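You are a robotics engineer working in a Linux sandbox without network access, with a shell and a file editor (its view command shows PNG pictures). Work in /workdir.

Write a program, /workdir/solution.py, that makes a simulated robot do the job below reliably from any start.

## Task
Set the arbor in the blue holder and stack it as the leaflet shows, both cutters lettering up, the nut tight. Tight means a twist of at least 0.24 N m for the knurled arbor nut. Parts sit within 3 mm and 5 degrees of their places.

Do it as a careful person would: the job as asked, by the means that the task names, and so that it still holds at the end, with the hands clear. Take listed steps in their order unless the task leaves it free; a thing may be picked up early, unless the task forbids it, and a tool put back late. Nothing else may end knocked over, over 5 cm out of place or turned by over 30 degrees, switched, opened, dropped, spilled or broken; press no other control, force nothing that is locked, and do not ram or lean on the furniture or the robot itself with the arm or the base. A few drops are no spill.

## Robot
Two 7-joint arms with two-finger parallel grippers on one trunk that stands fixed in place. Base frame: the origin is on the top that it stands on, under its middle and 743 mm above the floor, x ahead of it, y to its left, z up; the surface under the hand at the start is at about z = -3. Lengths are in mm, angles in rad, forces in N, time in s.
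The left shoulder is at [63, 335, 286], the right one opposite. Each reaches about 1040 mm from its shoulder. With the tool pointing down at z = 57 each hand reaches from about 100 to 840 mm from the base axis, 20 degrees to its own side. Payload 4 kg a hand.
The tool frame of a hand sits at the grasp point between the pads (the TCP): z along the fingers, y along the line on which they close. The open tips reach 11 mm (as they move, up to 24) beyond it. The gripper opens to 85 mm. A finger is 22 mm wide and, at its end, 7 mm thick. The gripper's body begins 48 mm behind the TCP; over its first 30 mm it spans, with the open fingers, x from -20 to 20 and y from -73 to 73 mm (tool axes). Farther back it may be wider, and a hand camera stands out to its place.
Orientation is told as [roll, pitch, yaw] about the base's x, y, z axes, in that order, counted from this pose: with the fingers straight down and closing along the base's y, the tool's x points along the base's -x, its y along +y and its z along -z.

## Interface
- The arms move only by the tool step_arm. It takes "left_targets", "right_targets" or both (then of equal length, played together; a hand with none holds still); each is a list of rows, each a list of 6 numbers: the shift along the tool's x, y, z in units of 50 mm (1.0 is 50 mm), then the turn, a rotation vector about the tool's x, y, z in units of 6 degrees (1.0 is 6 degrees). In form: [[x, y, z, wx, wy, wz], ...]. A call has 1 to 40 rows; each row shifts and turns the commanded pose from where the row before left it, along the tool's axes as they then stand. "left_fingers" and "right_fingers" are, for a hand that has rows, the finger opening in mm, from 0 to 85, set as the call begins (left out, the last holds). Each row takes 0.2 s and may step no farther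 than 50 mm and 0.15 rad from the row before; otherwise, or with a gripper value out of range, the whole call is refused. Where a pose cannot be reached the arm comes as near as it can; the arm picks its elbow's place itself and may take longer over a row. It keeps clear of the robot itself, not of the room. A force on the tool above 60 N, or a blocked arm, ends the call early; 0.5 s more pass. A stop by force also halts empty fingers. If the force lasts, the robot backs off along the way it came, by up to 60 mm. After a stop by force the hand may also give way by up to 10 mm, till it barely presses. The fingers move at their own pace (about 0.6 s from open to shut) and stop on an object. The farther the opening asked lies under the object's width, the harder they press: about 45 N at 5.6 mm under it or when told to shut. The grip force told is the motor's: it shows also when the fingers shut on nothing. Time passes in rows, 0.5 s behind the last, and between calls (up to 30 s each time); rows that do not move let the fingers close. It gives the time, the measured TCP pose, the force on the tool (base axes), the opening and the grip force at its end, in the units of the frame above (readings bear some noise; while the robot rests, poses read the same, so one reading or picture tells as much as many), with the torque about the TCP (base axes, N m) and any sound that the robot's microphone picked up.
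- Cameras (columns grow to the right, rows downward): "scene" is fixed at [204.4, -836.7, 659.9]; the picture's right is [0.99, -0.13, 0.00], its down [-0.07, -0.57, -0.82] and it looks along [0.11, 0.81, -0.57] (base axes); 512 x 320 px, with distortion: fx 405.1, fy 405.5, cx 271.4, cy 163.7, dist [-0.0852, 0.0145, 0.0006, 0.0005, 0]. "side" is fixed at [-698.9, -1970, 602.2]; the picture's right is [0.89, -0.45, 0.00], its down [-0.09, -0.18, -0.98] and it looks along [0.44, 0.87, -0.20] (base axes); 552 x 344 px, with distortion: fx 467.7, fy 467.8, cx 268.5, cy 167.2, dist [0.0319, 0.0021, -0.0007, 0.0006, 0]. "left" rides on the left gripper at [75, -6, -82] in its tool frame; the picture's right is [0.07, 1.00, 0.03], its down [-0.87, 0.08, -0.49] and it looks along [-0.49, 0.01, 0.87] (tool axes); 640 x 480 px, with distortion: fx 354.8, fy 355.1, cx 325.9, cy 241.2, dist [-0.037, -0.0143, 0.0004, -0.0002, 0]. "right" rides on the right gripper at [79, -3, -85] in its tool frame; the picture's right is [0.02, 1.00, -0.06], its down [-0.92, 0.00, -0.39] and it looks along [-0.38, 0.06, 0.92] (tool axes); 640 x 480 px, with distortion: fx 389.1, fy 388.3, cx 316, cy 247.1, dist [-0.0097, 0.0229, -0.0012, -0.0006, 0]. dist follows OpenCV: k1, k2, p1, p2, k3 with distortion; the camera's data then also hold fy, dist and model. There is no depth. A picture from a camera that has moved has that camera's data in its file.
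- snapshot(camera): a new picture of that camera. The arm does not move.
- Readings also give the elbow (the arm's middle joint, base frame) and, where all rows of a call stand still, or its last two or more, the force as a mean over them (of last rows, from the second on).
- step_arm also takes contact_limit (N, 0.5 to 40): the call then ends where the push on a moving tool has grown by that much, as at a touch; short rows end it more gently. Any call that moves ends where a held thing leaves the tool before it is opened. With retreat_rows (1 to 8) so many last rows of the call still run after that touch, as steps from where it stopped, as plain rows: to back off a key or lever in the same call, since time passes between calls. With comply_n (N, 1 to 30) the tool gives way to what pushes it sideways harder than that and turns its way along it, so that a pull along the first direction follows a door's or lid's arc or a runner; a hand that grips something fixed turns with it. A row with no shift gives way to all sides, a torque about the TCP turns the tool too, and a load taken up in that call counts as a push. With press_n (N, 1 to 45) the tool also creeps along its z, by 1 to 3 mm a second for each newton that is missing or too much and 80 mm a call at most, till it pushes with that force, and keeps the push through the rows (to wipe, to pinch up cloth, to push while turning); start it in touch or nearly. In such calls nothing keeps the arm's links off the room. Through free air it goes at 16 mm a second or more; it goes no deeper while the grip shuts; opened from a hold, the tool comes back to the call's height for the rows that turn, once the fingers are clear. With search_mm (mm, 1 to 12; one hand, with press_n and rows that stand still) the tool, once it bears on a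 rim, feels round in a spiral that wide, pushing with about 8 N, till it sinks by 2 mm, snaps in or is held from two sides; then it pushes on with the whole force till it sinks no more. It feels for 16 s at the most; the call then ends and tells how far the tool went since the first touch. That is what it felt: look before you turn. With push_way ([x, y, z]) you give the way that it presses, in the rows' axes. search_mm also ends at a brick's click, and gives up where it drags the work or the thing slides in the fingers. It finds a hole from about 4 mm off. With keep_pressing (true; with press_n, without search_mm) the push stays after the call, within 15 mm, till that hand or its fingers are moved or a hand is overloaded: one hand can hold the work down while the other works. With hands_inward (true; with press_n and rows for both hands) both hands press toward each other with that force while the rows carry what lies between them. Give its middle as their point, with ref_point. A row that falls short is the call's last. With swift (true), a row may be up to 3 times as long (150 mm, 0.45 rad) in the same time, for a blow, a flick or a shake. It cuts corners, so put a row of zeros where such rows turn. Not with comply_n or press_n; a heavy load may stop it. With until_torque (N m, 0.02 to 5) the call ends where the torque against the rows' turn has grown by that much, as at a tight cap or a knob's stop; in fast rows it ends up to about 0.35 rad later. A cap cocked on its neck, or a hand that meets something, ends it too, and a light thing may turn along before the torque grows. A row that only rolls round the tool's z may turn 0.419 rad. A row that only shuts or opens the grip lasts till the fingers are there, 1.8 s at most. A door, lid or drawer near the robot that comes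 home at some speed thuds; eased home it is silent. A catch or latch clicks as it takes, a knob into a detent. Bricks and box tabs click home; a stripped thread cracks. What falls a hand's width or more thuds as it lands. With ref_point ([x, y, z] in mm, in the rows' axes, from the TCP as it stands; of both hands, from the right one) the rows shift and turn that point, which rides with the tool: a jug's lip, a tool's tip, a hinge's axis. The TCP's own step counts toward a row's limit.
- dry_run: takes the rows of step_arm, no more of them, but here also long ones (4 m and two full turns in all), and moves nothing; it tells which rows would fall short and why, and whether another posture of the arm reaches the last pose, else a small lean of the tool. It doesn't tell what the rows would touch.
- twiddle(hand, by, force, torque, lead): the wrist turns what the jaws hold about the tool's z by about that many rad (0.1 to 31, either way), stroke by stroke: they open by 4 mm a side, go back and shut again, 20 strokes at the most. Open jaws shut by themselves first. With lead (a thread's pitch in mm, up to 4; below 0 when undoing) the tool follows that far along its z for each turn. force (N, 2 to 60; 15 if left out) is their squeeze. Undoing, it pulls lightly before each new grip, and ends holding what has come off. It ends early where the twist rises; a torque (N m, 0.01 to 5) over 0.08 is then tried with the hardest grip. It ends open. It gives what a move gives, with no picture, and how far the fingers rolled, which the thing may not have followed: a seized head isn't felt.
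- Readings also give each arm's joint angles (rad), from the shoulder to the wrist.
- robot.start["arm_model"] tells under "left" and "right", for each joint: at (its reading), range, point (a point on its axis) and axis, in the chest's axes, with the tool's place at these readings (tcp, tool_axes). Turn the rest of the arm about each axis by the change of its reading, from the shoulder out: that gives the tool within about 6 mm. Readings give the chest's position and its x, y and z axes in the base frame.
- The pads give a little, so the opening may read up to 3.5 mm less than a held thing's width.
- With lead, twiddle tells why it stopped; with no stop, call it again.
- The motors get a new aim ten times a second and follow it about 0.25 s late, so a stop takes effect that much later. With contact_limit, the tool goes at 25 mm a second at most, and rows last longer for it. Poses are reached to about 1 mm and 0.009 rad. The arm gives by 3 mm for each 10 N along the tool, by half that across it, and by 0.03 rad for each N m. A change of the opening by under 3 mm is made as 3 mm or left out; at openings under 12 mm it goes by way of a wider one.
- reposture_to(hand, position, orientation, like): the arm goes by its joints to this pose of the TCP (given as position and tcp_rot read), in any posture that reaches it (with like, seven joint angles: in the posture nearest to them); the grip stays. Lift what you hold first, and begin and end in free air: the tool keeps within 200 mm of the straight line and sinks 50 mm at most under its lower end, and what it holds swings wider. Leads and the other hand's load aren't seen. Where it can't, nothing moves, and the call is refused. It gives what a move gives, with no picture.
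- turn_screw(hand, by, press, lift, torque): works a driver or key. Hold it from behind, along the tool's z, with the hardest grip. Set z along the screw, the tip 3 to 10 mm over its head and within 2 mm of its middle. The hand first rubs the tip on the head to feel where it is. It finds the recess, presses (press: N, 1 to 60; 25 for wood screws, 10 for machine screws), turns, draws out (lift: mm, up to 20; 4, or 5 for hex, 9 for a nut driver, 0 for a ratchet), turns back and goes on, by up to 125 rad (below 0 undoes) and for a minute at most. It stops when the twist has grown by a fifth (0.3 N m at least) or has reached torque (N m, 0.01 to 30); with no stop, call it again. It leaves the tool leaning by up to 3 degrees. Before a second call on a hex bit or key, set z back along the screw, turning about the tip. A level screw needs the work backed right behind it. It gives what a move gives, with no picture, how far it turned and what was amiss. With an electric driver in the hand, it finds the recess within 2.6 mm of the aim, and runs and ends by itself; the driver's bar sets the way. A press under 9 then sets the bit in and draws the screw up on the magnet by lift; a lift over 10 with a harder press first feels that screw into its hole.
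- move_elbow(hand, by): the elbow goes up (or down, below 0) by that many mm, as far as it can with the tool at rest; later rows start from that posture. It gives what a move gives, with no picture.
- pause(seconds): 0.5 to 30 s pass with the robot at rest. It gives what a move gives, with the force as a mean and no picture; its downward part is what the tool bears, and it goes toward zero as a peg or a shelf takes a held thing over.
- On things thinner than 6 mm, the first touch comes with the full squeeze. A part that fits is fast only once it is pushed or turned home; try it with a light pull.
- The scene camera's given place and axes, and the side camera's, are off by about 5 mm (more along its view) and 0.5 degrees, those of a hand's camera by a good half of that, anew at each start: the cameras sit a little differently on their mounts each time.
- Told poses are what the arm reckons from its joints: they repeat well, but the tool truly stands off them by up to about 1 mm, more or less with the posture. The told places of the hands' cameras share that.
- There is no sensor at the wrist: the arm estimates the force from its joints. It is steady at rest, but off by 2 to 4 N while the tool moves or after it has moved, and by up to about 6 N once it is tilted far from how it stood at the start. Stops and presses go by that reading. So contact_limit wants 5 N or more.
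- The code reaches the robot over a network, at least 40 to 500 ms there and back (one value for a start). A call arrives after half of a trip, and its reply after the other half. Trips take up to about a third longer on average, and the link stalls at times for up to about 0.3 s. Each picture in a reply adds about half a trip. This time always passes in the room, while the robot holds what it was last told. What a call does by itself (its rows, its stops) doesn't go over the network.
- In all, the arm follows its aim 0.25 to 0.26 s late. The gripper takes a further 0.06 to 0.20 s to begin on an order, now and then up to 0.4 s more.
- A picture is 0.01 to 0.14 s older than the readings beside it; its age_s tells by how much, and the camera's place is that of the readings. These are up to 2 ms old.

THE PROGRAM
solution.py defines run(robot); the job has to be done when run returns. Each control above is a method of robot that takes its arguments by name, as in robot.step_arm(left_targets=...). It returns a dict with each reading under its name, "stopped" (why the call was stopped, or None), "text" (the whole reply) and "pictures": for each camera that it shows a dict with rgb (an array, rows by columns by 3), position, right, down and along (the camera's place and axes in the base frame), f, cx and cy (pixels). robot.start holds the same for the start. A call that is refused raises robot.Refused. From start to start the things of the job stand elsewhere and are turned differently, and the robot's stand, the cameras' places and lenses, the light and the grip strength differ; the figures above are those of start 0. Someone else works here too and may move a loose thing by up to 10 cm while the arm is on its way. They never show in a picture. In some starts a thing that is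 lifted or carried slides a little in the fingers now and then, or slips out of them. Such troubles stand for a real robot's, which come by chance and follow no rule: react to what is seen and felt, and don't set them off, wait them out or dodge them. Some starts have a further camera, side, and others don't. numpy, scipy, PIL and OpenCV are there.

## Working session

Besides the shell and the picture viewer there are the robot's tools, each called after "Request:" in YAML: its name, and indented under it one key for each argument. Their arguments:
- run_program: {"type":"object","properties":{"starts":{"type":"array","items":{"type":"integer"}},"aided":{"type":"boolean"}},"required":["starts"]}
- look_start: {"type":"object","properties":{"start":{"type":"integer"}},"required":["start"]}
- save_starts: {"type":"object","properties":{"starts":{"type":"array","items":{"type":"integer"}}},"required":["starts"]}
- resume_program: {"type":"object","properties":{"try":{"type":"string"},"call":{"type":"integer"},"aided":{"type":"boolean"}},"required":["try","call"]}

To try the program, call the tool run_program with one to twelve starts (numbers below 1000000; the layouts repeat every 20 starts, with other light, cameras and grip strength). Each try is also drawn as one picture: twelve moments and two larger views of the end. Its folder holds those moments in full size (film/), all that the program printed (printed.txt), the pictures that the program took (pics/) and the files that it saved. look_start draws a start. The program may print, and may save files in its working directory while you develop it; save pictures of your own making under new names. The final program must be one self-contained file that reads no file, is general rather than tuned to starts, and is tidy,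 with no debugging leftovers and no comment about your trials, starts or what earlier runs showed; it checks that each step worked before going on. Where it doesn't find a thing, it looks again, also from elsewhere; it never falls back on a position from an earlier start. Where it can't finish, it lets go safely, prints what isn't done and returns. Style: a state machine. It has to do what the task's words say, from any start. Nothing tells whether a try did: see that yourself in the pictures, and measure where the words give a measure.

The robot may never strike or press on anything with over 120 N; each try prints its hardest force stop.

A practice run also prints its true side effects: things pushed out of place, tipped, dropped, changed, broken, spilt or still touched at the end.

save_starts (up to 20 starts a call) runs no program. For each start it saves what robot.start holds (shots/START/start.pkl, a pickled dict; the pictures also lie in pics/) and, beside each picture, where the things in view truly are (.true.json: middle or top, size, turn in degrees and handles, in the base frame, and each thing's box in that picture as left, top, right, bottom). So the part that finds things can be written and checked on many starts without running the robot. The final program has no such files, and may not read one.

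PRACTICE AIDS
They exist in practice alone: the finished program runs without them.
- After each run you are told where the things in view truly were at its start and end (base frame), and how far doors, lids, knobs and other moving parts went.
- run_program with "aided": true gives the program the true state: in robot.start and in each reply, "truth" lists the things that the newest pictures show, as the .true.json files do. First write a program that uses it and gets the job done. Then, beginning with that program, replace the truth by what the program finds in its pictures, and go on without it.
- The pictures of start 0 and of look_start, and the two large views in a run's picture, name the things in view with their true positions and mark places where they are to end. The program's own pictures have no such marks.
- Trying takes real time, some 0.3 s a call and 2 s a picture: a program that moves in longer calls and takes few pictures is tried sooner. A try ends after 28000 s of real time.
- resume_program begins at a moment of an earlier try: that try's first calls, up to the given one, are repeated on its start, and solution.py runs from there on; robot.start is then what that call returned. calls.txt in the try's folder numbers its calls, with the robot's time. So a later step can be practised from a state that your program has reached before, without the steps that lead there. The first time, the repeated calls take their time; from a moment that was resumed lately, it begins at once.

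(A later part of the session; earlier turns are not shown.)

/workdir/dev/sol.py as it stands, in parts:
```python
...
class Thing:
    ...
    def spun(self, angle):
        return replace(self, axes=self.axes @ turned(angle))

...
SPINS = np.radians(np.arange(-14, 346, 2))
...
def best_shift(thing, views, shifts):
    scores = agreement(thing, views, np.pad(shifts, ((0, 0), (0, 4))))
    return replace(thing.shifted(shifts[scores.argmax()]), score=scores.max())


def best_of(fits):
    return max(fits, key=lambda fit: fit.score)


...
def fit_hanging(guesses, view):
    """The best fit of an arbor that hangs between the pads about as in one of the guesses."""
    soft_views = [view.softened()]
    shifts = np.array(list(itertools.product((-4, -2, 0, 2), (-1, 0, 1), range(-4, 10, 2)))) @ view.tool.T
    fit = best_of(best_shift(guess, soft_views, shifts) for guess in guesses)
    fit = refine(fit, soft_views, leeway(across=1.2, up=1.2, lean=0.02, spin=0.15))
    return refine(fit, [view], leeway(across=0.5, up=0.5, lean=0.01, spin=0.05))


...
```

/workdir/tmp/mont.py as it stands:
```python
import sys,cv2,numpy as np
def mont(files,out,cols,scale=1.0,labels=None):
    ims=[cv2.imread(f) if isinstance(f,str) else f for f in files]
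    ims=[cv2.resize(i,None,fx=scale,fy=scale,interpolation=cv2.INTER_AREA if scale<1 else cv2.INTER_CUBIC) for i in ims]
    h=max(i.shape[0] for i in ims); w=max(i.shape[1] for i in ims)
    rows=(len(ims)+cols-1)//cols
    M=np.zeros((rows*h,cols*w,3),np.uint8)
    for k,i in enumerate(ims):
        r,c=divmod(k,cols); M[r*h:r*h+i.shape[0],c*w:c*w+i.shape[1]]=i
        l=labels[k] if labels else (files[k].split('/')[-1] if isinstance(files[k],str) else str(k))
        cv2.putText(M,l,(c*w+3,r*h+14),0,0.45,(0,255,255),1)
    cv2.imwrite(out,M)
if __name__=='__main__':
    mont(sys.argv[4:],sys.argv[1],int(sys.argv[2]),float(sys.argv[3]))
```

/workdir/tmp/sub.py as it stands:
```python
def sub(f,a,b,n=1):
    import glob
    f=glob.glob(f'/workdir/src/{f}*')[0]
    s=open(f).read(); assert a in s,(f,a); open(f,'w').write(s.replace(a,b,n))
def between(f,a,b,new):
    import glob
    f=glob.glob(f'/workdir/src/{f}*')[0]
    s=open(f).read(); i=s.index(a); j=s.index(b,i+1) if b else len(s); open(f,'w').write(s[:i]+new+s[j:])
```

```bash
cd /workdir && cat src/40_arm.py src/50_room.py
```

```text
# ---------------------------------------------------------------- the arms
# A pose of a hand is [x, y, z, heading, tilt]: the heading is that of the camera's side,
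# and a tilt above 0 leans the hand so that the camera comes over the fingers.

UPPER_ARM, FOREARM, HAND_LENGTH = 420.8, 314.4, 309.5


def tool_axes(pose):
    return turned(pose[..., 3], pose[..., 4]) * [1, -1, -1]


def between(start, end, step=40.0, turn=0.13):
    """Evenly spaced poses that lead from one pose to another."""
    way = end - start
    count = max(1, math.ceil(max(np.linalg.norm(way[:3]) / step, np.linalg.norm(way[3:]) / turn)))
    return start + way * np.linspace(0, 1, count + 1)[1:, None]


class Arm:
    def __init__(self, robot, hand):
        self.robot, self.hand = robot, hand
        self.side = 1 if hand == "left" else -1
        self.shoulder = np.array([60, 330 * self.side, 286])
        self.rest = np.array([305, 330 * self.side, 675, 0, 0.6])
        self.ready = np.array([310, 50 * self.side, 330, -0.8 * self.side, 0])
        self.mount_error = np.zeros(6)
        self.pose = np.zeros(5)
        self.read(robot.start)

    @property
    def frame(self):
        return self.pose[:3], self.tool

    def read(self, reply):
        def reading(name):
            return np.array(reply[f"{self.hand}_{name}"], float)

        self.tool = Rotation.from_euler("xyz", reading("tcp_rot")).as_matrix() @ TOOL_DOWN
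        heading = self.pose[3] + wrap(bearing(self.tool[:, 1]) + math.pi / 2 - self.pose[3])
        self.pose = np.r_[reading("position"), heading, math.atan2(self.tool[2, 0], -self.tool[2, 2])]
        self.gap, self.elbow = float(reading("finger_gap")), reading("elbow")
        self.force, self.torque = reading("contact_force"), reading("torque")
        self.joints = reading("joint angles")
        return reply.get("stopped")

    def posture(self, poses):
        """The joint angles, the elbow and the wrist for these poses, with the elbow up."""
        axes = tool_axes(poses)
        wrist = poses[:, :3] - HAND_LENGTH * axes[:, :, 2]
        x, y, z = (wrist - self.shoulder).T
        span = (x * x + y * y + z * z - UPPER_ARM ** 2 - FOREARM ** 2) / (2 * UPPER_ARM * FOREARM)
        swing, bend = np.arctan2(y, x), np.arccos(np.clip(span, -1, 1))
        lean = (np.arctan2(np.hypot(x, y), z)
                - np.arctan2(FOREARM * np.sin(bend), UPPER_ARM + FOREARM * np.cos(bend)))
        hand = turned(swing, -lean - bend).transpose(0, 2, 1) @ axes * [-1, -1, 1]
        roll, pitch = np.arctan2(hand[:, 1, 2], hand[:, 0, 2]), np.arccos(np.clip(hand[:, 2, 2], -1, 1))
        twist = wrap(np.arctan2(hand[:, 1, 0] - hand[:, 0, 1], hand[:, 0, 0] + hand[:, 1, 1]) - roll)
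        joints = np.stack([-self.side * swing, lean, 0 * lean, bend, self.side * roll, pitch, self.side * twist], 1)
        elbow = self.shoulder + UPPER_ARM * polar(np.sin(lean), swing, np.cos(lean))
        return joints, elbow, wrist

    def sweep(self, start, end, bow):
        """Poses from one to another; with bow 0 in a straight line, with 1 the wrist circles the shoulder."""
        joints, _, wrists = self.posture(np.array([start, end]))
        swings, spans = -self.side * joints[:, 0], [apart(wrist, self.shoulder) for wrist in wrists]
        poses = between(start, end, step=40 - 12 * bow, turn=0.13 - 0.04 * bow)
        share = np.linspace(0, 1, len(poses) + 1)[1:]
        arc = self.shoulder + polar(np.interp(share, [0, 1], spans), np.interp(share, [0, 1], swings))
        poses[:, :2] += bow * (arc - self.posture(poses)[2])[:, :2]
        return np.vstack([between(a, b, step=45, turn=0.14) for a, b in zip([start, *poses], poses)])

    def rows(self, poses):
        places = np.vstack([self.pose[:3], poses[:, :3]])
        axes = np.concatenate([self.tool[None], tool_axes(poses)])
        shifts = np.einsum("nij,ni->nj", axes[:-1], np.diff(places, axis=0))
        turns = Rotation.from_matrix(axes[:-1].transpose(0, 2, 1) @ axes[1:]).as_rotvec()
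        return np.hstack([shifts / 50, turns / math.radians(6)]).tolist()

    def step(self, rows, gap=None, **options):
        if gap is not None:
            options[f"{self.hand}_fingers"] = float(np.clip(gap, 0, 85))
        stopped = self.read(self.robot.step_arm(**{f"{self.hand}_targets": rows}, **options))
        if stopped and "left the tool" in stopped:
            raise Trouble(f"the {self.hand} hand has lost what it held")
        return stopped

    def travel(self, poses, **options):
        """Pass through these poses; with a contact_limit, tells whether something was met on the way."""
        for leg in np.array_split(poses, math.ceil(len(poses) / 38)):
            rows = self.rows(leg) + [[0.0] * 6] * 2
            self.pose[3] = leg[-1, 3]
            stopped = self.step(rows, **options)
            if stopped and "contact_limit" in options:
                return True
            if stopped or np.linalg.norm(self.pose[:3] - leg[-1, :3]) > 12:
                raise Trouble(f"the {self.hand} hand did not arrive: {stopped or 'out of reach'}")
        return False

    def move(self, pose, **options):
        self.travel(between(self.pose, pose), **options)

    def nearest(self, pose):
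        """The same pose, with the heading that is the shortest turn away."""
        return np.r_[pose[:3], self.pose[3] + wrap(pose[3] - self.pose[3]), pose[4]]

    def settle(self, pose):
        """Take out what error is left after a move."""
        for _ in range(2):
            error = self.nearest(pose) - self.pose
            if np.linalg.norm(error[:3]) > 0.8 or np.linalg.norm(np.r_[error[3:], self.tool[2, 1]]) > 0.006:
                self.move(self.nearest(pose))

    def feel(self, pose, limit, step=2.5):
        """Go slowly toward a pose; tells whether something was met on the way."""
        return self.travel(between(self.pose, self.nearest(pose), step), contact_limit=limit)

    def can_pass(self, poses):
        """Whether the robot itself finds a path in reach; it is shown the path's corners."""
        corners = np.abs(np.diff(np.vstack([self.pose, poses, poses[-1]]), 2, axis=0)) @ [1, 1, 1, 300, 300]
        corners[::5] += 20
        rows = self.rows(poses[np.sort(np.argsort(-corners)[:40])])
        try:
            text = self.robot.dry_run(**{f"{self.hand}_targets": rows})["text"]
        except self.robot.Refused:
            return False
        dbg('dry', text[:300])
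        return "fall short" not in text

    def withdraw(self):
        """Raise the hand well over the bench, drawing it in where the arm would be too short,
        and stepping aside where the robot's own body is in the way."""
        for heading in self.pose[3] + np.array([2, 1, -1, -1]) * math.pi / 2:
            out = (self.posture(self.pose[None])[2][0] - self.shoulder)[:2]
            place = self.pose[:2] - out * max(0, 1 - 480 / np.linalg.norm(out))
            self.step(self.rows(between(self.pose, np.r_[place, max(420, self.pose[2]), self.pose[3:]])))
            if self.pose[2] > 290:
                return
            self.step(self.rows(between(self.pose, self.pose + np.r_[polar(25, heading), 0, 0], 5)), contact_limit=8)
        raise Trouble(f"the {self.hand} hand does not come up")

    def raise_elbow(self):
        lack = self.posture(self.pose[None])[1][0, 2] - self.elbow[2]
        if lack > 15:
            self.read(self.robot.move_elbow(hand=self.hand, by=float(lack)))

    def reposture(self, pose):
        """Go to a pose by the joints, which brings the elbow up."""
        orientation = Rotation.from_matrix(tool_axes(pose) @ TOOL_DOWN).as_euler("xyz")
        reply = self.robot.reposture_to(hand=self.hand, position=pose[:3].tolist(), orientation=orientation.tolist(),
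                                        like=self.posture(pose[None])[0][0].tolist())
        self.pose[3] = pose[3]
        if self.read(reply):
            raise Trouble(f"the {self.hand} arm was stopped: {reply['stopped']}")

    def fingers(self, gap):
        self.step([[0.0] * 6] * 3, gap)

    def look(self):
        picture = self.robot.snapshot(camera=self.hand)["pictures"][self.hand]
        return View(picture, self.hand, self.pose[:3], self.tool, self.gap, self.mount_error)

    def lookout(self, x, y, height, degrees, tilt):
        """The pose with the wrist at this place; y and the heading count toward the arm's own side."""
        pose = np.array([x, y * self.side, height, math.radians(degrees) * self.side, tilt])
        pose[:2] += HAND_LENGTH * tool_axes(pose)[:2, 2]
        return pose


LOOKOUTS = [  # wrist x, wrist y, height of the TCP, heading in degrees, tilt
    (240, 100, 430, 100, 0.0), (280, 210, 400, 105, 0.4), (290, 220, 400, 70, 0.4), (240, 100, 370, 10, 0.55),
    (280, 60, 310, 0, 0.0), (270, 240, 400, -40, 0.0), (300, 300, 420, -90, 0.1), (350, 170, 350, -100, 0.55),
    (380, 250, 400, -150, 0.0), (300, 170, 370, -170, 0.5),
]


# ---------------------------------------------------------------- keeping clear of things

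def hull_of(mask):
    corners = cv2.convexHull(cv2.findNonZero(np.uint8(mask)))
    return cv2.fillConvexPoly(np.zeros(mask.shape, np.uint8), corners, 1) > 0


class Clutter:
    """The space that the walls and the things which are no part of the job may fill."""
    CELL = 6.0

    def __init__(self, views, bench, things):
        plan = Plan(views, bench, BENCH_CORNER, BENCH_SIZE, self.CELL / 3)
        hulls = [hull for thing in things for hull in thing.hulls(9)]
        hulls += [ball[:3] + circle(ball[3] + 15, 0) for ball in TRUNK if ball[2] < 300]
        bare, judged = plan.bare_bench(), []
        for view, mask in zip(views, bare):
            open_sight = cv2.erode(view.clear, np.ones((15, 15)), borderValue=0)
            for hull in hulls:
                view.blot(open_sight, hull)
            judged.append(plan.flat(view, open_sight) | mask)

        def votes(height):
            return plan.summed(bare, height)[::3, ::3], plan.summed(judged, height)[::3, ::3]

        def vacant(height):
            free, total = votes(height)
            return free >= np.minimum(1.1 + 0.1 * total, 0.1 + 0.3 * total)

        free, total = votes(0)
        top = hull_of(ndimage.binary_opening(free >= 2, iterations=2))
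        footprint = ndimage.binary_opening(top & ~vacant(0) & (total >= 2), np.ones((3, 3)))
        levels = np.arange(0, 330, self.CELL)
        solid = np.logical_and.accumulate([footprint & ~vacant(level) for level in levels])
        solid &= levels[:, None, None] < self.tallest(footprint)
        top[0] |= np.abs(BENCH_CORNER[1] + self.CELL * np.arange(top.shape[1])) < 380  # behind the robot
        self.walls = ndimage.distance_transform_edt(hull_of(top)) * self.CELL
        solid[0, 0, 0] = True
        depth = ndimage.distance_transform_edt(~vacant(12)) * self.CELL
        self.hiding = hull_of(top) & (self.CELL < depth) & (depth < 45)
        self.things = ndimage.distance_transform_edt(~solid) * self.CELL
        self.origin = np.r_[BENCH_CORNER, bench]

    def tallest(self, footprint):
        """A bound on heights: loose things are low, and the leaflet leans away from the robot."""
        cells = np.indices(footprint.shape).astype(float)
        outward = cells * self.CELL + np.reshape(BENCH_CORNER, (2, 1, 1))
        outward /= np.linalg.norm(outward, axis=0) + 1
        nearer = [ndimage.map_coordinates(footprint, cells - k * outward, order=0) for k in range(1, 30)]
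        return np.clip(np.logical_and.accumulate(nearer).sum(0) * self.CELL * 2.2, 100, 310)

    def hiding_places(self, near):
        """Places where something unknown is, or the edge of it, the nearest first."""
        cells = np.argwhere(np.kron(self.hiding, np.ones((2, 2))))
        places = self.origin + np.pad(cells, ((0, 0), (0, 1))) * self.CELL / 2
        return places[np.argsort(np.linalg.norm(places - near, axis=1))]

    def distance(self, points):
        row, column, level = np.moveaxis((points - self.origin) / self.CELL, -1, 0)
        things = ndimage.map_coordinates(self.things, [level, row, column], order=1, mode="nearest")
        things += np.maximum(level - len(self.things), 0) * self.CELL
        walls = ndimage.map_coordinates(self.walls, [row, column], order=1, mode="nearest")
        return np.minimum(things, walls)


def hand_balls(gap):
    """Balls that fill the gripper, its camera and the wrist, in the tool's frame."""
    half, tip = gap / 2, finger_reach(gap)
    balls = [chain([0, -28, -69], [0, 28, -69], 21, 3), chain([0, 0, -120], [0, 0, -HAND_LENGTH], 44, 6),
             chain([82, -22, -100], [82, 22, -100], 24, 3)]
    for side in (-1, 1):
        balls += [chain([x, side * (half + 4), tip - 4], [x, side * (half + 9), tip - 34], 4.5, 4) for x in (-7, 7)]
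        balls.append(chain([0, side * (half + 10), tip - 50], [0, side * (47 + gap / 8), -62], 16, 3))
    return np.vstack(balls)


def placed(balls, poses):
    centres = poses[:, None, :3] + balls[:, :3] @ tool_axes(poses).transpose(0, 2, 1)
    return np.concatenate([centres, np.broadcast_to(balls[:, 3:], centres.shape[:2] + (1,))], -1)


def arm_balls(arm, poses, gap):
    _, elbow, wrist = arm.posture(poses)
    return np.concatenate([placed(hand_balls(gap), poses), chain(elbow, wrist, 52, 6)], 1)


def in_reach(joints):
    """Whether postures lie within the joints' ranges and away from a straight wrist."""
    swing, lean, _, bend, roll, pitch, twist = joints.T
    return ((abs(swing) < 2.3) & (lean > -0.45) & (0.3 < bend) & (bend < 2.47) & (abs(roll) < 2.3) & (abs(twist) < 2.8)
            & (np.interp(abs(roll), [0, 1.2], [0.12, 0.5]) < pitch) & (pitch < 1.95))


class Room:
    """The bench, all that stands on it, and the ways between."""

    def __init__(self, arms):
        self.arms = arms
        self.bench, self.clutter, self.things = None, None, {}

    def column(self, thing):
        """The thing's shape, and those that share its axis."""
        return [thing.shape] + [shape for shape, other in self.things.items() if apart(other.foot, thing.foot) < 10]

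    def clearance(self, arm, balls, skip=()):
        """For each set of balls, its least distance from all but the skipped shapes."""
        centres, radii = balls[..., :3], balls[..., 3]
        other = self.arms[self.arms[0] is arm]
        robot = np.vstack([TRUNK, arm_balls(other, other.rest[None], 85)[0, :12],
                           chain(other.shoulder, other.posture(other.rest[None])[1][0], 52, 8)])
        gaps = [(cdist(centres.reshape(-1, 3), robot[:, :3]) - robot[:, 3] - 8).min(1).reshape(radii.shape)]
        if self.clutter:
            gaps.append(self.clutter.distance(centres))
        gaps += [thing.distance(centres) for shape, thing in self.things.items() if shape not in skip]
        return ((np.min(gaps, 0) - radii) * np.interp(radii, [5, 16, 44], [2.5, 1, 0.6])).min(1)

    def route(self, arm, start, end, gap, load=None):
        """Poses that lead up, across and down from one pose to another, or None."""
        joints = arm.posture(np.array([start, end]))[0]
        turn = -arm.side * np.diff(joints[:, 0] + joints[:, 4] + joints[:, 6])[0]
        end = np.r_[end[:3], start[3] + turn + wrap(end[3] - start[3] - turn), end[4]]
        best, most = None, -math.inf
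        caps = (0.3, math.inf) if max(start[4], end[4]) > 0.4 else (math.inf,)
        for rise, bow, cap in itertools.product((0, 40, 80, 130, 190, -60, -150), (0, 0.5, 1), caps):
            level = max(start[2], end[2]) + rise
            first, last = (np.r_[pose[:2], max(level, pose[2]), pose[3], min(pose[4], cap)] for pose in (start, end))
            across = arm.sweep(first, last, bow)
            path = np.vstack([between(start, first), across, between(last, end)])
            if in_reach(arm.posture(path[1:])[0]).all():
                balls = arm_balls(arm, across, gap)
                if load:
                    balls = np.concatenate([balls, placed(load.balls(), across)], 1)
                room = min(self.clearance(arm, balls, [load and load.shape]).min(), 20) - abs(rise) / 50 - bow
                if room > most:
                    best, most = path, room
        return best
```

```bash
cd /workdir && cat src/60_grip.py; cat src/99_dev.py; cat build.sh get.sh lg.sh; cat tmp/t14.py
```

```text
# ---------------------------------------------------------------- choosing a grip
# The slant of a grip is the tilt that the hand has when what it holds stands upright.

QUARTER = math.pi / 2
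HALF_PAD = 11
SHANK_GRIP, SPINDLE_GRIP = 83, 170  # a toppled arbor is carried by its centre of gravity, and raised by its spindle
STEEP_SLANTS = (0.0, 0.3, -0.3, 0.62)  # these suit the stacking
RIGHTING_SLANTS = (-0.4, 0.0, 0.45, 0.95, 1.17, QUARTER)  # these take a ring that lies, leans or is upside down
TILT_RANGE = (-0.7, 1.27)  # beyond it the camera or the wrist would meet the bench


def grip_width(thing):
    return (16 if thing.shape is ARBOR else 2 * thing.shape.radius) * thing.scale


def grip_pose(thing, heading, slant, bench):
    """The pose in which the pads lie on both sides of a thing, clear of its foot and of the bench."""
    lowest = 160 if thing.shape is ARBOR else max(2.5, thing.height - 17)
    beyond = math.copysign(HALF_PAD * (math.cos(slant) - math.cos(2 * slant)), slant)
    lean = math.atan2(thing.axes[:, 2] @ polar(1, heading), thing.axes[2, 2])
    tips = thing.foot + turned(heading, -lean) @ [beyond, 0, lowest + HALF_PAD * abs(math.sin(slant))]
    tips[2] = max(tips[2], bench + 2.5 + HALF_PAD * abs(math.sin(slant - lean)))
    return tips_at(tips, heading, slant - lean, grip_width(thing))


def tips_at(place, heading, tilt, gap, beyond=0.0):
    """The pose with the fingertips at a place, or so far beyond it."""
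    pose = np.r_[place, heading, tilt]
    pose[:3] += tool_axes(pose)[:, 2] * (beyond - finger_reach(gap))
    return pose


def hold(pick, thing):
    """A pose of the hand, and the thing in the tool's frame."""
    return pick, thing.within(pick[:3], tool_axes(pick))


def side_holds(thing, bench):
    """The holds across a thing's axis."""
    headings = (thing.yaw + np.radians(np.arange(0, 360, 12)) if thing.standing
                else bearing(thing.axes[:, 2]) + np.array([0, math.pi]))
    if thing.shape is ARBOR:  # the pads must not come on the key's edge
        headings = headings[np.abs(np.sin(headings - thing.yaw)) < 0.45]
    slants = STEEP_SLANTS if thing.upright else RIGHTING_SLANTS
    for stance, heading, slant in itertools.product((thing, thing.flipped()), headings, slants):
        pick = grip_pose(stance, heading, slant, bench)
        if TILT_RANGE[0] < pick[4] < TILT_RANGE[1]:
            yield hold(pick, thing if thing.shape.faces_differ else stance)


def face_holds(ring):
    """The holds on both faces, which free a ring that has rolled against something."""
    if abs(ring.axes[2, 2]) < 0.25:
        for side, tilt, short in itertools.product((-1, 1), (-0.6, -0.3, 0, 0.3, 0.6, 0.9), (0, 12)):
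            heading = bearing(ring.axes[:, 2]) + side * QUARTER
            yield hold(tips_at(ring.middle - polar(short, heading), heading, tilt, ring.height, 3), ring)


def lying_hold(arbor, along, width, bench):
    """The hold on a toppled arbor so far from its foot, with the camera on the foot's side."""
    place = arbor.along(along)
    return hold(tips_at(place, bearing(-arbor.axes[:, 2]), 0, width, min(16, place[2] - bench - 2)), arbor)


def swivels(arbor, hinge, count):
    """The arbor, turned step by step about a point until it is upright."""
    angles = np.linspace(0, math.acos(min(arbor.axes[2, 2], 1)), count + 1)[1:]
    turns = Rotation.from_rotvec(polar(angles, bearing(arbor.axes[:, 2]) - QUARTER)).as_matrix()
    return [arbor.shifted(-hinge).moved(hinge, turn) for turn in turns]


def upending(arbor, pose):
    """The hand's way as it raises the arbor about its foot."""
    pinches = [step.along(SPINDLE_GRIP) for step in swivels(arbor, arbor.foot, 30)]
    return pose + np.pad(pinches - arbor.along(SPINDLE_GRIP), ((0, 0), (0, 2)))


def resting_tilt(load):
    """The hand's tilt that sets a load down as nearly upright as can be, and the quarter turns it then lacks."""
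    if abs(load.axes[1, 2]) > 0.7:
        return 0.0, 1.3
    slant = math.atan2(load.axes[0, 2], -load.axes[2, 2])
    tilts = ((wrap(slant + turns * QUARTER), abs(turns)) for turns in (0, 1, -1, 2))
    return next((tilt, turns) for tilt, turns in tilts if TILT_RANGE[0] < tilt < TILT_RANGE[1])


def delivery_pose(load, goal):
    """The pose that brings a load, given in the tool's frame, to the goal."""
    axes = goal.axes @ load.axes.T
    pose = np.r_[goal.foot, bearing(axes[:, 1]) + QUARTER, math.atan2(axes[2, 0], -axes[2, 2])]
    pose[:3] -= tool_axes(pose) @ load.foot
    return pose


def raised(poses, by):
    return poses + np.multiply.outer(by, [0, 0, 1, 0, 0])


def standoff(poses, arbor, gap):
    """How far above each pose the hand has to stop to keep its body off the arbor."""
    rises = np.arange(60, -1, -1.5)
    body = hand_balls(gap)[:12]
    clear = [(arbor.distance(placed(body, raised(poses, rise))[..., :3]) - body[:, 3]).min(1) > 3 for rise in rises]
    return rises[np.maximum(np.logical_and.accumulate(clear).sum(0) - 1, 0)]


def effort(room, arm, poses, gap, rises, skip):
    """For each pose, how awkward it is to come straight down to it; infinite if out of reach."""
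    room_left, strain = np.full(len(poses), 25.0), np.zeros(len(poses))
    for rise in rises:
        above = raised(poses, rise)
        joints = arm.posture(above)[0]
        room_left = np.minimum(room_left, room.clearance(arm, arm_balls(arm, above, gap), skip))
        _, _, _, bend, roll, _, twist = np.abs(joints.T)
        limits = np.interp(bend, [0.3, 0.7, 1.1, 2.2, 2.5], [20, 4, 0, 0, 6]) + 2 * roll + 10 * np.maximum(twist - 2.2, 0)
        strain = np.maximum(strain, np.where(in_reach(joints), limits, np.inf))
    return strain + (25 - room_left) ** 2 / 15


@dataclass
class Grip:
    """One way to take a thing; without a goal it is only set down, to be taken anew."""
    cost: float
    arm: Arm
    pick: np.ndarray
    width: float
    opening: float
    load: Thing
    goal: Thing = None
    swivelling: bool = False

    def like(self, other):
        return apart(self.pick, other.pick) < 25 and abs(math.sin(self.pick[3] - other.pick[3])) < 0.4


def takings(room, arm, thing, holds, width):
    """These holds as grips, each at the cost of getting the fingers there."""
    holds = list(holds)
    if not holds:
        return []
    picks, loads = zip(*holds)
    spares = (26, 12)
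    costs = np.array([effort(room, arm, np.array(picks), width + spare, (0, 25, 60, 110, 160), room.column(thing))
                      + (spares[0] - spare) / 3.5 for spare in spares])
    leanings = [sum(max(10 * tilt, -17 * tilt) for tilt in (pick[4], resting_tilt(load)[0])) for pick, load in holds]
    return [Grip(cost.min() + leaning, arm, pick, width, width + spares[cost.argmin()], load)
            for cost, leaning, pick, load in zip(costs.T, leanings, picks, loads)]


def puttings(room, arm, taken, goal):
    """For each grip, the cost of lowering its load to the goal."""
    puts, width = np.array([delivery_pose(grip.load, goal) for grip in taken]), taken[0].width
    short = np.zeros(len(puts)) if goal.shape is ARBOR else standoff(puts, room.things[ARBOR], width)
    costs = 0.1 * short + effort(room, arm, raised(puts, short), width + 16, (0, 60, 130), room.column(goal))
    if goal.shape is NUT:  # it is turned about the tool's axis
        costs[np.abs(puts[:, 4]) > 0.1] = math.inf
    return costs


def toppled_grips(room, arm, arbor):
    """The ways to raise a toppled arbor where it lies, or else to carry it to a better place."""
    for grip in takings(room, arm, arbor, [lying_hold(arbor, SHANK_GRIP, 24, room.bench)], 24):
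        yield replace(grip, cost=grip.cost + 40)
    for grip in takings(room, arm, arbor, [lying_hold(arbor, SPINDLE_GRIP, 17, room.bench)], 17):
        raising = effort(room, arm, upending(arbor, grip.pick), grip.width, (0,), [ARBOR]).max()
        yield replace(grip, cost=grip.cost + raising, swivelling=True)


def grips(room, thing, goals, detour):
    """The ways to bring a thing to one of the goals; setting it down in between costs the detour."""
    if thing.shape is ARBOR and not thing.upright:
        return [grip for arm in room.arms for grip in toppled_grips(room, arm, thing) if grip.cost < math.inf]
    straight, roundabout, easiest = [], [], math.inf
    for arm in room.arms:
        taken = (takings(room, arm, thing, side_holds(thing, room.bench), grip_width(thing))
                 + takings(room, arm, thing, face_holds(thing), thing.height))
        roundabout += taken
        for goal in goals if thing.upright else []:
            costs = puttings(room, arm, taken, goal)
            easiest = min(easiest, costs.min())
            straight += [replace(grip, cost=grip.cost + cost, goal=goal) for grip, cost in zip(taken, costs)]
    for grip in roundabout:
        grip.cost += easiest + detour if thing.upright else 40 * resting_tilt(grip.load)[1]
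    return [grip for grip in straight + roundabout if grip.cost < math.inf]


def parking(room, arm, load, wish):
    """The load as it would rest on a free spot of the bench near the wished place."""
    spots = np.array([[x, y, room.bench] for x in range(210, 571, 30) for y in range(-300, 301, 30)])
    space = room.clearance(arm, chain(spots + 16 * UP, spots + 60 * UP, 16, 2), [load.shape])
    merits = np.minimum(space, 70) / 2 - np.linalg.norm(spots - wish, axis=1) / 30
    best = np.argsort(-merits)[:8]
    stances = [load.moved(np.zeros(3), tool_axes(np.array([0, 0, 0, heading, resting_tilt(load)[0]])))
               for heading in np.radians(np.arange(0, 360, 20))]
    goals = [stance.resting(spot) for spot in spots[best] for stance in stances]
    puts = np.array([delivery_pose(load, goal) for goal in goals])
    costs = effort(room, arm, puts, 2 * load.radius + 16, (0, 60, 130, 200), [load.shape])
    costs -= 2 * np.minimum(room.clearance(arm, placed(load.balls(), puts), [load.shape]), 30)
    return goals[np.argmin(costs - np.repeat(merits[best], len(stances)))]


# ---- DEV RECORDER
import pickle as _pk, time as _tm, traceback as _tb
np.set_printoptions(precision=2, suppress=True, linewidth=200)
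_S = []; _L = open('log.txt', 'w'); _TAG = ['']
def dbg(*a): print(*a, file=_L, flush=True)
def _look(self):
    r = self.robot.snapshot(camera=self.hand); pic = r['pictures'][self.hand]
    d = {k: v for k, v in pic.items() if k != 'rgb'}
    d.update(png=cv2.imencode('.png', np.array(pic['rgb']))[1], hand=self.hand, p=self.pose[:3].copy(), R=self.tool, gap=self.gap, truth=r.get('truth'), tag=_TAG[0], err=self.mount_error)
    _S.append(d); dbg('   shot', len(_S) - 1)
    return View(pic, self.hand, self.pose[:3], self.tool, self.gap, self.mount_error)
Arm.look = _look
_read0 = Arm.read
def _read(self, reply):
    s = _read0(self, reply)
    dbg(f"   t{reply['t']} {self.hand[0]}", self.pose[:3], np.round(self.pose[3:], 3).tolist(), 'lean %.3f' % self.tool[2, 1], 'g', self.gap, 'F', self.force, 'T', self.torque, 'q', self.joints, (s or '')[:110], reply.get('sound', '') or '')
    x = [l for l in reply['text'].split('\n') if not l.startswith(('left_', 'right_', 't:', 'right joints', 'left joints', 'chest', 'stopped')) and l.strip()] if 'text' in reply and reply['t'] > 0 else []
    if x: dbg('      TXT', ' | '.join(x)[:300])
    return s
Arm.read = _read
def _wrap_state(name):
    f = getattr(Job, name)
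    def g(self):
        _TAG[0] = name + ' ' + (self.todo[0].name if self.todo else ''); dbg('STATE', _TAG[0])
        try: return f(self)
        except Exception as e: dbg('TROUBLE', e); raise
    g.__name__ = name; setattr(Job, name, g)
for _n in 'stow survey locate search choose approach grasp upend park carry fit tighten inspect recover let_go finish'.split(): _wrap_state(_n)
_run0 = run
def run(robot):
    t = _tm.time()
    try: _run0(robot)
    except BaseException: print(_tb.format_exc()[-200:]); dbg(_tb.format_exc())
    finally: _pk.dump(_S, open('shots.pkl', 'wb')); print('real', round(_tm.time() - t), 'pics', len(_S))
#!/bin/sh
# ./build.sh [dev [extra.py]]: joins src/ into solution.py; "dev" keeps dbg lines and adds the recorder
cd /workdir; cat src/[0-8]*.py | grep -v "dbg(" > dev/sol.py; cp dev/sol.py solution.py
[ "$1" = dev ] && cat src/[0-8]*.py $2 src/9*.py > solution.py
python3 -m py_compile solution.py dev/sol.py; wc -l solution.py
#!/bin/sh
# ./get.sh prefix runs...: copies logs and shots to data/r<prefix><start>
p=$1; shift
for n in "$@"; do for d in /workdir/runs/${n}_start*; do s=${d##*start}; cp $(find $d -name shots.pkl) /workdir/data/r$p$s.pkl; cp $(find $d -name log.txt) /workdir/data/r$p$s.log; done; done
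#!/bin/sh
# ./lg.sh N [pattern]: condensed log
grep -v "^   \|^dry\|^STATE \(approach\|grasp\|carry\|fit\|inspect\|locate\|stow\)" /workdir/data/r$1.log | grep "${2:-.}" | sed 's/  */ /g' | cut -c1-130
import sys; sys.path.insert(0,'dev')
from off import *
cv2.setNumThreads(1);o=[]
S,z=surveys('c32');D=pickle.load(open('data/rc32.pkl','rb'));E={d['hand']:d['err'] for d in D}
V=[mkview(d,E[d['hand']]) for d in S[0]]
p=np.array([235,-50,z]);f=fit_fallen(Thing(ARBOR,p,turned(-.11,1.54)).resting(p),V,[v.softened() for v in V]);print(f.axes,f.score)
d0,d=D[21],D[22];v=mkview(d);load=f.within(d0['p'],d0['R']);load.foot[1]-=load.middle[1];held=load.moved(d['p'],d['R']);print(load.axes)
G=swivels(held,held.along(164),120)[50:]
h=fit_hanging(G,v);print(h.score,h.within(d['p'],d['R']).axes)
cv2.imwrite('tmp/m1.png',np.hstack([overlay(f,mkview(D[20])),overlay(f,mkview(d0)),overlay(G[-12],v),overlay(h,v)]))
```

```bash
cd /workdir && cat src/80_job.py
```

```text
# ---------------------------------------------------------------- the job

PATIENCE = 9  # setbacks with one part before the job is given up
NUDGES = [(0, 20), (0.07, 15), (-0.07, 15), (0.14, 15), (-0.14, 15), (0, 30), (0.22, 15), (-0.22, 15)]  # turn, push
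TORQUE = 0.45  # N m, well over the 0.24 that counts as tight


class Job:
    """A state machine: each state is a method that returns the next one.

    stow -> survey -> choose -> approach -> grasp -> carry -> fit [-> tighten] -> inspect -> choose ... -> finish
    A thing that has to be righted or taken anew goes grasp -> park -> choose.
    Any trouble leads to recover, and from there to a new survey.
    """

    def __init__(self, robot):
        self.robot = robot
        self.arms = [Arm(robot, hand) for hand in ("left", "right")]
        self.room = Room(self.arms)
        self.things = self.room.things
        self.todo = [ARBOR] + RINGS
        self.arm = None  # the arm that is out of its rest
        self.grip = None
        self.load = None  # what the fingers hold, in the tool's frame
        self.sighted = None  # the load as the hand's camera last showed it
        self.views = []  # pictures of the loose things as they now stand
        self.lost_at = np.zeros(3)  # where a search for the next part begins
        self.fumbled = []  # grips on the next part that ended in trouble
        self.setbacks = 0

    def run(self):
        state = self.stow
        while state:
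            try:
                state = state()
            except (Trouble, self.robot.Refused) as trouble:
                print(f"{state.__name__}: {trouble}")
                self.setbacks += 1
                state = None if state == self.let_go else self.recover if self.setbacks < PATIENCE + 3 else self.let_go
        if self.todo:
            print("Not done, still to be fitted:", ", ".join(shape.name for shape in self.todo))
        else:
            print("The arbor is stacked and its nut is tight.")

    # ---- helpers

    @property
    def thing(self):
        return self.things[self.todo[0]]

    @property
    def held(self):
        return self.load.moved(*self.arm.frame)

    @property
    def holding(self):
        return abs(self.arm.gap - self.grip.width) < 4.5

    def use(self, arm):
        """Bring this arm over the bench, and the other one to its rest."""
        if arm is not self.arm:
            if self.arm:
                self.come_back()
                self.arm.reposture(self.arm.rest)
            self.arm = None
            if arm:
                arm.reposture(arm.ready)
                self.arm = arm

    def come_back(self):
        """Bring the working arm to its ready pose, in its usual posture."""
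        arm = self.arm
        try:
            if self.grip and arm.pose[2] < 250:
                arm.move(self.over(arm.pose))
            arm.travel(self.way_to(arm.ready, arm.gap))
        except Trouble:
            arm.withdraw()
        arm.reposture(arm.ready)

    def way_to(self, pose, gap):
        path = self.room.route(self.arm, self.arm.pose, pose, gap, self.load)
        if path is None:
            raise Trouble(f"the {self.arm.hand} hand finds no way")
        return path

    def go(self, pose, gap=None):
        path = self.way_to(pose, gap or self.arm.gap)
        self.arm.travel(path, gap=gap)
        self.arm.raise_elbow()
        self.arm.settle(path[-1])

    def over(self, pose):
        """The pose from which the hand comes straight down to this one."""
        return np.r_[pose[:2], max(self.room.bench + 190, pose[2] + 85), pose[3:]]

    def seat(self):
        """Where the next part's foot belongs, and the height at which it enters."""
        if self.todo[0] is ARBOR:
            return self.things[HOLDER].along(-ARBOR_SINKS), self.things[HOLDER].along(HOLDER.height + 11)[2]
        arbor = self.things[ARBOR]
        level = FLANGE_TOP + sum(self.things[ring].height for ring in RINGS if ring not in self.todo)
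        return arbor.along(level), arbor.along(arbor.height)[2]

    def goals(self):
        shape = self.todo[0]
        if shape is ARBOR:
            yaws = self.things[HOLDER].yaw + np.array([0, math.pi])
        else:
            yaws = self.things[ARBOR].yaw + np.arange(1 if shape.keyed else 6)
        return [replace(self.thing, foot=self.seat()[0], axes=turned(yaw)) for yaw in yaws]

    def entry(self, load, goal):
        """The pose from which a load is lowered to its seat."""
        return raised(delivery_pose(load, goal), self.seat()[1] + 15 - goal.foot[2])

    def spot(self, arm, load):
        """Where to set a load down; after each setback somewhere else."""
        return parking(self.room, arm, load, [380, 0, self.room.bench] + polar(100, 2.4 * self.setbacks))

    def onward(self, grip):
        """The hand's way once it has taken the next thing with this grip, or None."""
        if grip.swivelling:
            return upending(self.thing, grip.pick)
        end = (self.entry(grip.load, grip.goal) if grip.goal
               else self.over(delivery_pose(grip.load, self.spot(grip.arm, grip.load))))
        return self.room.route(grip.arm, self.over(grip.pick), end, grip.opening, grip.load)

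    def confirm(self):
        """Look at the next thing from close by; tells whether the chosen grip still suits it."""
        view, before = self.arm.look(), self.thing
        if not view.shows(before):
            return True
        near = refine(before, [view], leeway(across=2))
        dbg('NEAR', near.foot, round(near.score, 2))
        if near.score < (SEEN if apart(near.foot, before.foot) < 4 else SURE):
            raise Trouble(f"the {before.shape.name} is not where it was")
        self.views.append(view)
        if before.standing and (before.shape.keyed or before.shape.faces_differ):
            spun = keyed_round(fit_standing(near, self.views), self.views)
            near = spun.shifted(near.middle - spun.middle)
            dbg('SPUN', round(math.degrees(spun.yaw)), spun.upright, round(spun.score, 2))
        self.things[before.shape] = near
        self.grip.pick[:3] += near.middle - before.middle
        return np.linalg.norm((near.axes - before.axes)[:, 0 if before.shape.keyed else 2:]) < 0.3

    def watch_load(self):
        """Follow the load if it has slid in the fingers."""
        if not self.holding:
            raise Trouble(f"the {self.arm.hand} hand has lost what it held")
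        view, before = self.arm.look(), self.sighted.moved(*self.arm.frame)
        still = refine(before, [view], leeway(across=0.4, up=0.4, spin=0.015))
        freedom = leeway(across=1.2, up=1.2, lean=0.04, spin=0.07 * before.shape.keyed)
        slid = best_of(refine(before.shifted(-UP * depth), [view], freedom) for depth in (0, 3, 6, 9))
        dbg('LOAD', (slid.middle - before.middle) @ self.arm.tool, np.degrees(Rotation.from_matrix(slid.axes @ before.axes.T).as_rotvec()) @ self.arm.tool, round(still.score, 2), round(slid.score, 2), 'SLID' * (slid.score > max(SEEN, 1.25 * still.score)))
        if slid.score > max(SEEN, 1.25 * still.score):
            self.load = self.held.within(before.foot, before.axes).moved(slid.foot, slid.axes).within(*self.arm.frame)
            self.sighted = slid.within(*self.arm.frame)

    def release(self):
        self.arm.fingers(self.grip.width + 16)
        self.load = None
        self.arm.move(self.over(self.arm.pose))

    def tick_off(self, seated):
        self.things[self.todo.pop(0)] = seated
        self.fumbled, self.setbacks = [], 0

    # ---- states

    def stow(self):
        for arm in self.arms:
            arm.withdraw()
        for arm in sorted(self.arms, key=lambda arm: -arm.side * arm.pose[1]):
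            arm.reposture(arm.rest)
        return self.survey

    def survey(self):
        """Look over the whole bench with both hands, after each setback from other places."""
        self.views = []
        change = np.array([0, 0, 15, 10, 0.05]) * [0, 1, -1][self.setbacks % 3]
        for arm in sorted(self.arms, key=lambda arm: arm is not self.arm):
            self.use(arm)
            for lookout in LOOKOUTS + change:
                arm.move(arm.lookout(*lookout), gap=85)
                self.views.append(arm.look())
            arm.reposture(arm.ready)
        if self.room.bench is None:
            self.room.bench, errors = calibrate(self.views)
            for arm in self.arms:
                arm.mount_error = errors[arm.hand]
            dbg('CAL', self.room.bench, errors)
        return self.locate

    def locate(self):
        """Find the standing parts and the obstacles in the survey's pictures."""
        for loose in self.todo:
            self.things.pop(loose, None)
        wanted = self.todo + [HOLDER] * (HOLDER not in self.things)
        self.things.update(find(wanted, self.views, self.room.bench, [thing.foot for thing in self.things.values()]))
        for f in self.things.values(): dbg('FOUND', f.shape.name, f.foot, f.upright, round(math.degrees(f.yaw)), round(f.score, 2))
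        if HOLDER not in self.things:
            raise Trouble("the holder is not to be seen")
        if self.todo == RINGS:
            self.things[ARBOR] = key_side(self.things[ARBOR], self.views)
        self.room.clutter = Clutter(self.views, self.room.bench, self.things.values())
        return self.choose if self.todo[0] in self.things and self.thing.score > SURE else self.search

    def search(self):
        """Look for the next part over its seat, and lying or leaning wherever something unknown is."""
        shape, (seat, top) = self.todo[0], self.seat()
        fits = [fit_on_axis(shape, self.views, seat, top)]
        if shape in self.things:
            fits.append(self.things.pop(shape))
        if best_of(fits).score < SURE:
            places = self.room.clutter.hiding_places(self.lost_at)
            unclaimed = np.min([thing.distance(places + 5 * UP) for thing in self.things.values()], 0) > 3
            fits += rummage(shape, self.views, places[unclaimed])
        found = best_of(fits)
        for f in sorted(fits, key=lambda f: -f.score)[:4]: dbg('SEARCH', f.middle, f.axes[:, 2], round(math.degrees(f.yaw)), round(f.score, 2))
        if found.score < SEEN:
            raise Trouble(f"the {shape.name} is not to be seen")
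        self.things[shape] = found
        self.room.clutter = Clutter(self.views, self.room.bench, self.things.values())
        if shape is not NUT and found.upright and np.linalg.norm(found.foot - seat) < 2.5:
            self.tick_off(replace(found, foot=seat))
        return self.choose

    def choose(self):
        """Settle on a hand and a grip that get the next part to its seat, or at least nearer to it."""
        if not self.todo or self.setbacks >= PATIENCE:
            return self.finish
        if self.todo[0] not in self.things:
            return self.survey
        options = grips(self.room, self.thing, self.goals(), 15 + 10 * self.setbacks)
        options.sort(key=lambda grip: grip.cost + 3 * (grip.arm is not self.arm)
                     + 30 * sum(grip.like(other) for other in self.fumbled))
        for grip in options[:40]:
            over, onward = self.over(grip.pick), self.onward(grip)
            if onward is None:
                continue
            self.use(grip.arm)
            there = self.room.route(grip.arm, grip.arm.pose, over, grip.opening)
            if there is not None and grip.arm.can_pass(np.vstack([there, grip.pick, onward])):
                self.grip = grip
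                dbg('GRIP', grip.arm.hand, round(grip.cost), grip.pick, grip.opening, 'straight' if grip.goal else 'via the bench')
                return self.approach
        raise Trouble(f"there is no way to take the {self.todo[0].name}")

    def approach(self):
        self.go(self.over(self.grip.pick), self.grip.opening)
        return self.grasp if self.confirm() else self.choose

    def grasp(self):
        arm = self.arm
        if arm.feel(raised(self.grip.pick, 45), 8, step=5) or arm.feel(self.grip.pick, 8):
            raise Trouble("the fingers met something on the way down")
        arm.settle(self.grip.pick)
        if not self.confirm():
            arm.move(self.over(arm.pose))
            return self.choose
        arm.fingers(0)
        if not self.holding:
            raise Trouble(f"the fingers missed the {self.thing.shape.name}")
        self.load = self.thing.within(*arm.frame)
        self.load.foot[1] -= self.load.middle[1]
        if self.grip.swivelling:
            return self.upend
        if self.todo == [NUT] and self.thing.upright and ARBOR in self.room.column(self.thing):
            return self.tighten
        freedom = leeway(across=1.2, up=1.2, lean=0.02, spin=0.04 * self.load.shape.keyed)
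        self.sighted = refine(self.held, [arm.look()], freedom).within(*arm.frame)
        dbg('BASE', self.sighted.middle - self.load.middle, np.degrees(Rotation.from_matrix(self.sighted.axes @ self.load.axes.T).as_rotvec()), round(self.sighted.score, 2))
        arm.move(self.over(arm.pose))
        return self.carry if self.grip.goal else self.park

    def upend(self):
        """Raise the toppled arbor in a light grip, in which it swivels, and see how it hangs then."""
        arm = self.arm
        arm.fingers(arm.gap - 1.8)
        arm.travel(upending(self.held, arm.pose))
        arm.fingers(0)
        hanging = fit_hanging(swivels(self.held, self.held.along(SPINDLE_GRIP - 6), 120)[50:], arm.look())
        dbg('UPENDED', hanging.along(SPINDLE_GRIP) - self.held.along(SPINDLE_GRIP), hanging.axes[:, 2] @ arm.tool, hanging.score)
        self.load = self.sighted = hanging.within(*arm.frame)
        return self.park

    def park(self):
        """Set the load down on a free spot of the bench."""
        arm = self.arm
        self.watch_load()
        goal = self.spot(arm, self.load)
        self.go(self.over(delivery_pose(self.load, goal)))
        self.watch_load()
        put = delivery_pose(self.load, goal)
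        if not arm.feel(raised(put, 15), 8, step=5):
            arm.feel(raised(put, -8), 6, step=1.5)
        dbg('PARK', self.held.foot - goal.foot)
        if self.held.foot[2] > goal.foot[2] + 12:
            raise Trouble("the spot on the bench is not free")
        self.release()
        self.things[goal.shape], self.views, self.lost_at = goal, [], goal.middle
        self.setbacks += 1
        return self.choose if goal.standing else self.survey

    def carry(self):
        self.go(self.entry(self.load, self.grip.goal))
        self.watch_load()
        self.arm.settle(self.entry(self.load, self.grip.goal))
        return self.fit

    def fit(self):
        """Lower the load to its seat by feel, turning it to and fro where it catches."""
        arm, goal = self.arm, self.grip.goal
        short = 0 if goal.shape is ARBOR else standoff(delivery_pose(self.load, goal)[None], self.things[ARBOR], arm.gap)[0]
        push, caught, nudges = 10, None, iter(())
        while True:
            arm.feel(raised(arm.pose, goal.foot[2] - self.held.foot[2] + (short or -7)), push)
            foot = self.held.foot
            dbg('FIT', push, short, foot - goal.foot, round(math.degrees(wrap(self.held.yaw - goal.yaw))))
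            if foot[2] - goal.foot[2] < short + (12 if goal.shape is NUT else 5):
                return self.tighten if goal.shape is NUT else self.inspect
            if caught is None or foot[2] < caught.foot[2] - 5:
                caught, nudges = self.held, iter(NUDGES)
            turn, push = next(nudges, (None, None))
            if push is None:
                if foot[2] < self.seat()[1] - 20:
                    self.release()
                raise Trouble(f"the {goal.shape.name} does not go home")
            aim = replace(goal, foot=foot + 3 * UP, axes=turned(caught.yaw + turn))
            arm.move(arm.nearest(delivery_pose(self.load, aim)))

    def tighten(self):
        """Run the nut down its thread until the twist has risen to the torque."""
        arm, seat = self.arm, self.seat()[0]
        to_go = self.held.foot[2] - seat[2]
        home, self.load = arm.pose[2] - to_go, None
        for _ in range(6):
            reply = self.robot.twiddle(hand=arm.hand, by=10, force=15, torque=TORQUE, lead=PITCH)
            to_go -= abs(reply["fingers rolled"]) * PITCH / math.tau
            stopped = arm.read(reply)
            dbg('TWIST', stopped, round(arm.pose[2] - home, 1), round(to_go, 1))
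            if stopped and "rose to the torque" in stopped and to_go < 2.5:
                return self.inspect
            if stopped:
                raise Trouble(f"the nut stopped short of its seat: {stopped}")
            arm.move(np.r_[seat[:2], home + max(to_go, 0), arm.pose[3], 0])
        raise Trouble("the nut turns without coming tight")

    def inspect(self):
        """Let go of the part and see that it sits where it belongs."""
        goal = self.grip.goal or self.goals()[0]
        self.release()
        seen = refine(goal, [self.arm.look()], leeway(across=1, spin=0.02))
        dbg('SET', seen.foot - goal.foot, round(math.degrees(wrap(seen.yaw - goal.yaw)), 1), round(seen.score, 2))
        if seen.score < 0.15:
            raise Trouble(f"the {goal.shape.name} does not show on its seat")
        self.tick_off(goal)
        return self.choose

    def recover(self):
        """Set down what is still in the fingers, and get the hand up and out of the way."""
        arm = self.arm
        if arm is None:
            return self.stow
        self.lost_at = arm.pose[:3]
        self.fumbled += [self.grip] if self.grip else []
        if self.load:
            arm.fingers(0)
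            self.load = self.load if self.holding else None
        if self.grip and not self.load:
            arm.fingers(self.grip.opening)
        self.come_back()
        return self.park if self.load else self.survey if self.todo and self.setbacks < PATIENCE else self.finish

    def let_go(self):
        """The last resort: lower the load until something bears it, and open the fingers."""
        if self.load:
            self.arm.feel(raised(self.arm.pose, self.room.bench - self.arm.pose[2]), 8)
            self.release()

    def finish(self):
        self.use(None)


def run(robot):
    cv2.setNumThreads(1)
    Job(robot).run()
```

```bash
cd /workdir && export OMP_NUM_THREADS=1 OPENBLAS_NUM_THREADS=1 PYTHONPATH=tmp && python3 - <<'E'
from sub import *
sub('30','''    fit = best_of(best_shift(guess, soft_views, shifts) for guess in guesses)
''','''    fit = best_of(best_shift(guess.spun(spin), soft_views, shifts) for guess in guesses for spin in SPINS[7:97:15])
''')
E
./build.sh dev && time python3 tmp/t14.py
```

```text
1638 solution.pyTraceback (most recent call last):
  File "/workdir/tmp/t14.py", line 2, in <module>
    from off import *
  File "/workdir/dev/off.py", line 1, in <module>
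    import sys,pickle,time,math,cv2,numpy as np
ModuleNotFoundError: No module named 'cv2'

real	0m0.029s
user	0m0.018s
sys	0m0.011s
```

```bash
cd /workdir && export OMP_NUM_THREADS=1 OPENBLAS_NUM_THREADS=1 && time python3 tmp/t14.py; cat dev/off.py | head -60
```

```text
[[-0.07 -0.1  -0.99]
 [-0.15 -0.98  0.11]
 [-0.99  0.16  0.05]] 0.5273575870368824
[[-0.05  0.01 -1.  ]
 [ 0.16  0.99 -0.  ]
 [ 0.99 -0.16 -0.05]]
0.587833850491639 [[ 0.06  0.98 -0.17]
 [ 1.   -0.06 -0.  ]
 [-0.01 -0.17 -0.98]]
import sys,pickle,time,math,cv2,numpy as np
sys.path[:0]=['/workdir/dev','/workdir/tmp']
import sol; from sol import *
from mont import mont
np.set_printoptions(precision=2,suppress=True,linewidth=170)
TN={'arbor':'stub arbor','short collar':'short collar','long collar':'long collar','large cutter':'large slab cutter','small cutter':'small slab cutter','running bush':'running bush','nut':'knurled arbor nut'}
def mkview(d,err=None):
    pic=dict(d,rgb=cv2.imdecode(d['png'],1)); v=View(pic,d['hand'],d['p'],d['R'],d['gap'],d.get('err',np.zeros(6)) if err is None else err); v.d=d; return v
def truth(D):
    T={}
    for d in D:
        for t in d['truth'] or []: T[t['name']]=t
    return T
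def old(s):
    D=[d for d in pickle.load(open(f'/workdir/data/s{s}.pkl','rb')) if d['tag'] in('survey','spin')]
    z,E=pickle.load(open('/workdir/data/cal2.pkl','rb'))[s]
    return [mkview(d,E[d['hand']]) for d in D],truth(D),z
def overlay(th,v,size=300,pad=8,draw=True):
    e=th.shape.edges((v.eye-th.foot)@th.axes/th.scale); u=v.project(th.foot+th.scale*e[:,:3]@th.axes.T)
    c=(u.min(0)+u.max(0))/2; k=size/((u.max(0)-u.min(0)).max()+2*pad)
    im=cv2.warpAffine(v.rgb[...,::-1],np.array([[k,0,size/2-k*c[0]],[0,k,size/2-k*c[1]]]),(size,size),flags=cv2.INTER_CUBIC)
    if draw:
        for p in (u-c)*k+size/2: cv2.circle(im,(int(p[0]*8),int(p[1]*8)),6,(0,255,0),-1,cv2.LINE_AA,3)
    return im
def surveys(name):
    """groups of 20 survey shots"""
    D=[d for d in pickle.load(open(f'/workdir/data/r{name}.pkl','rb')) if d['tag'].startswith('survey')]
    import re
    z=float(re.search(r'CAL (\S+)',open(f'/workdir/data/r{name}.log').read()).group(1))
    return [D[i:i+20] for i in range(0,len(D),20)],z
SH={s.name:s for s in [ARBOR]+RINGS}
real	0m2.231s
user	0m2.007s
sys	0m0.221s
```

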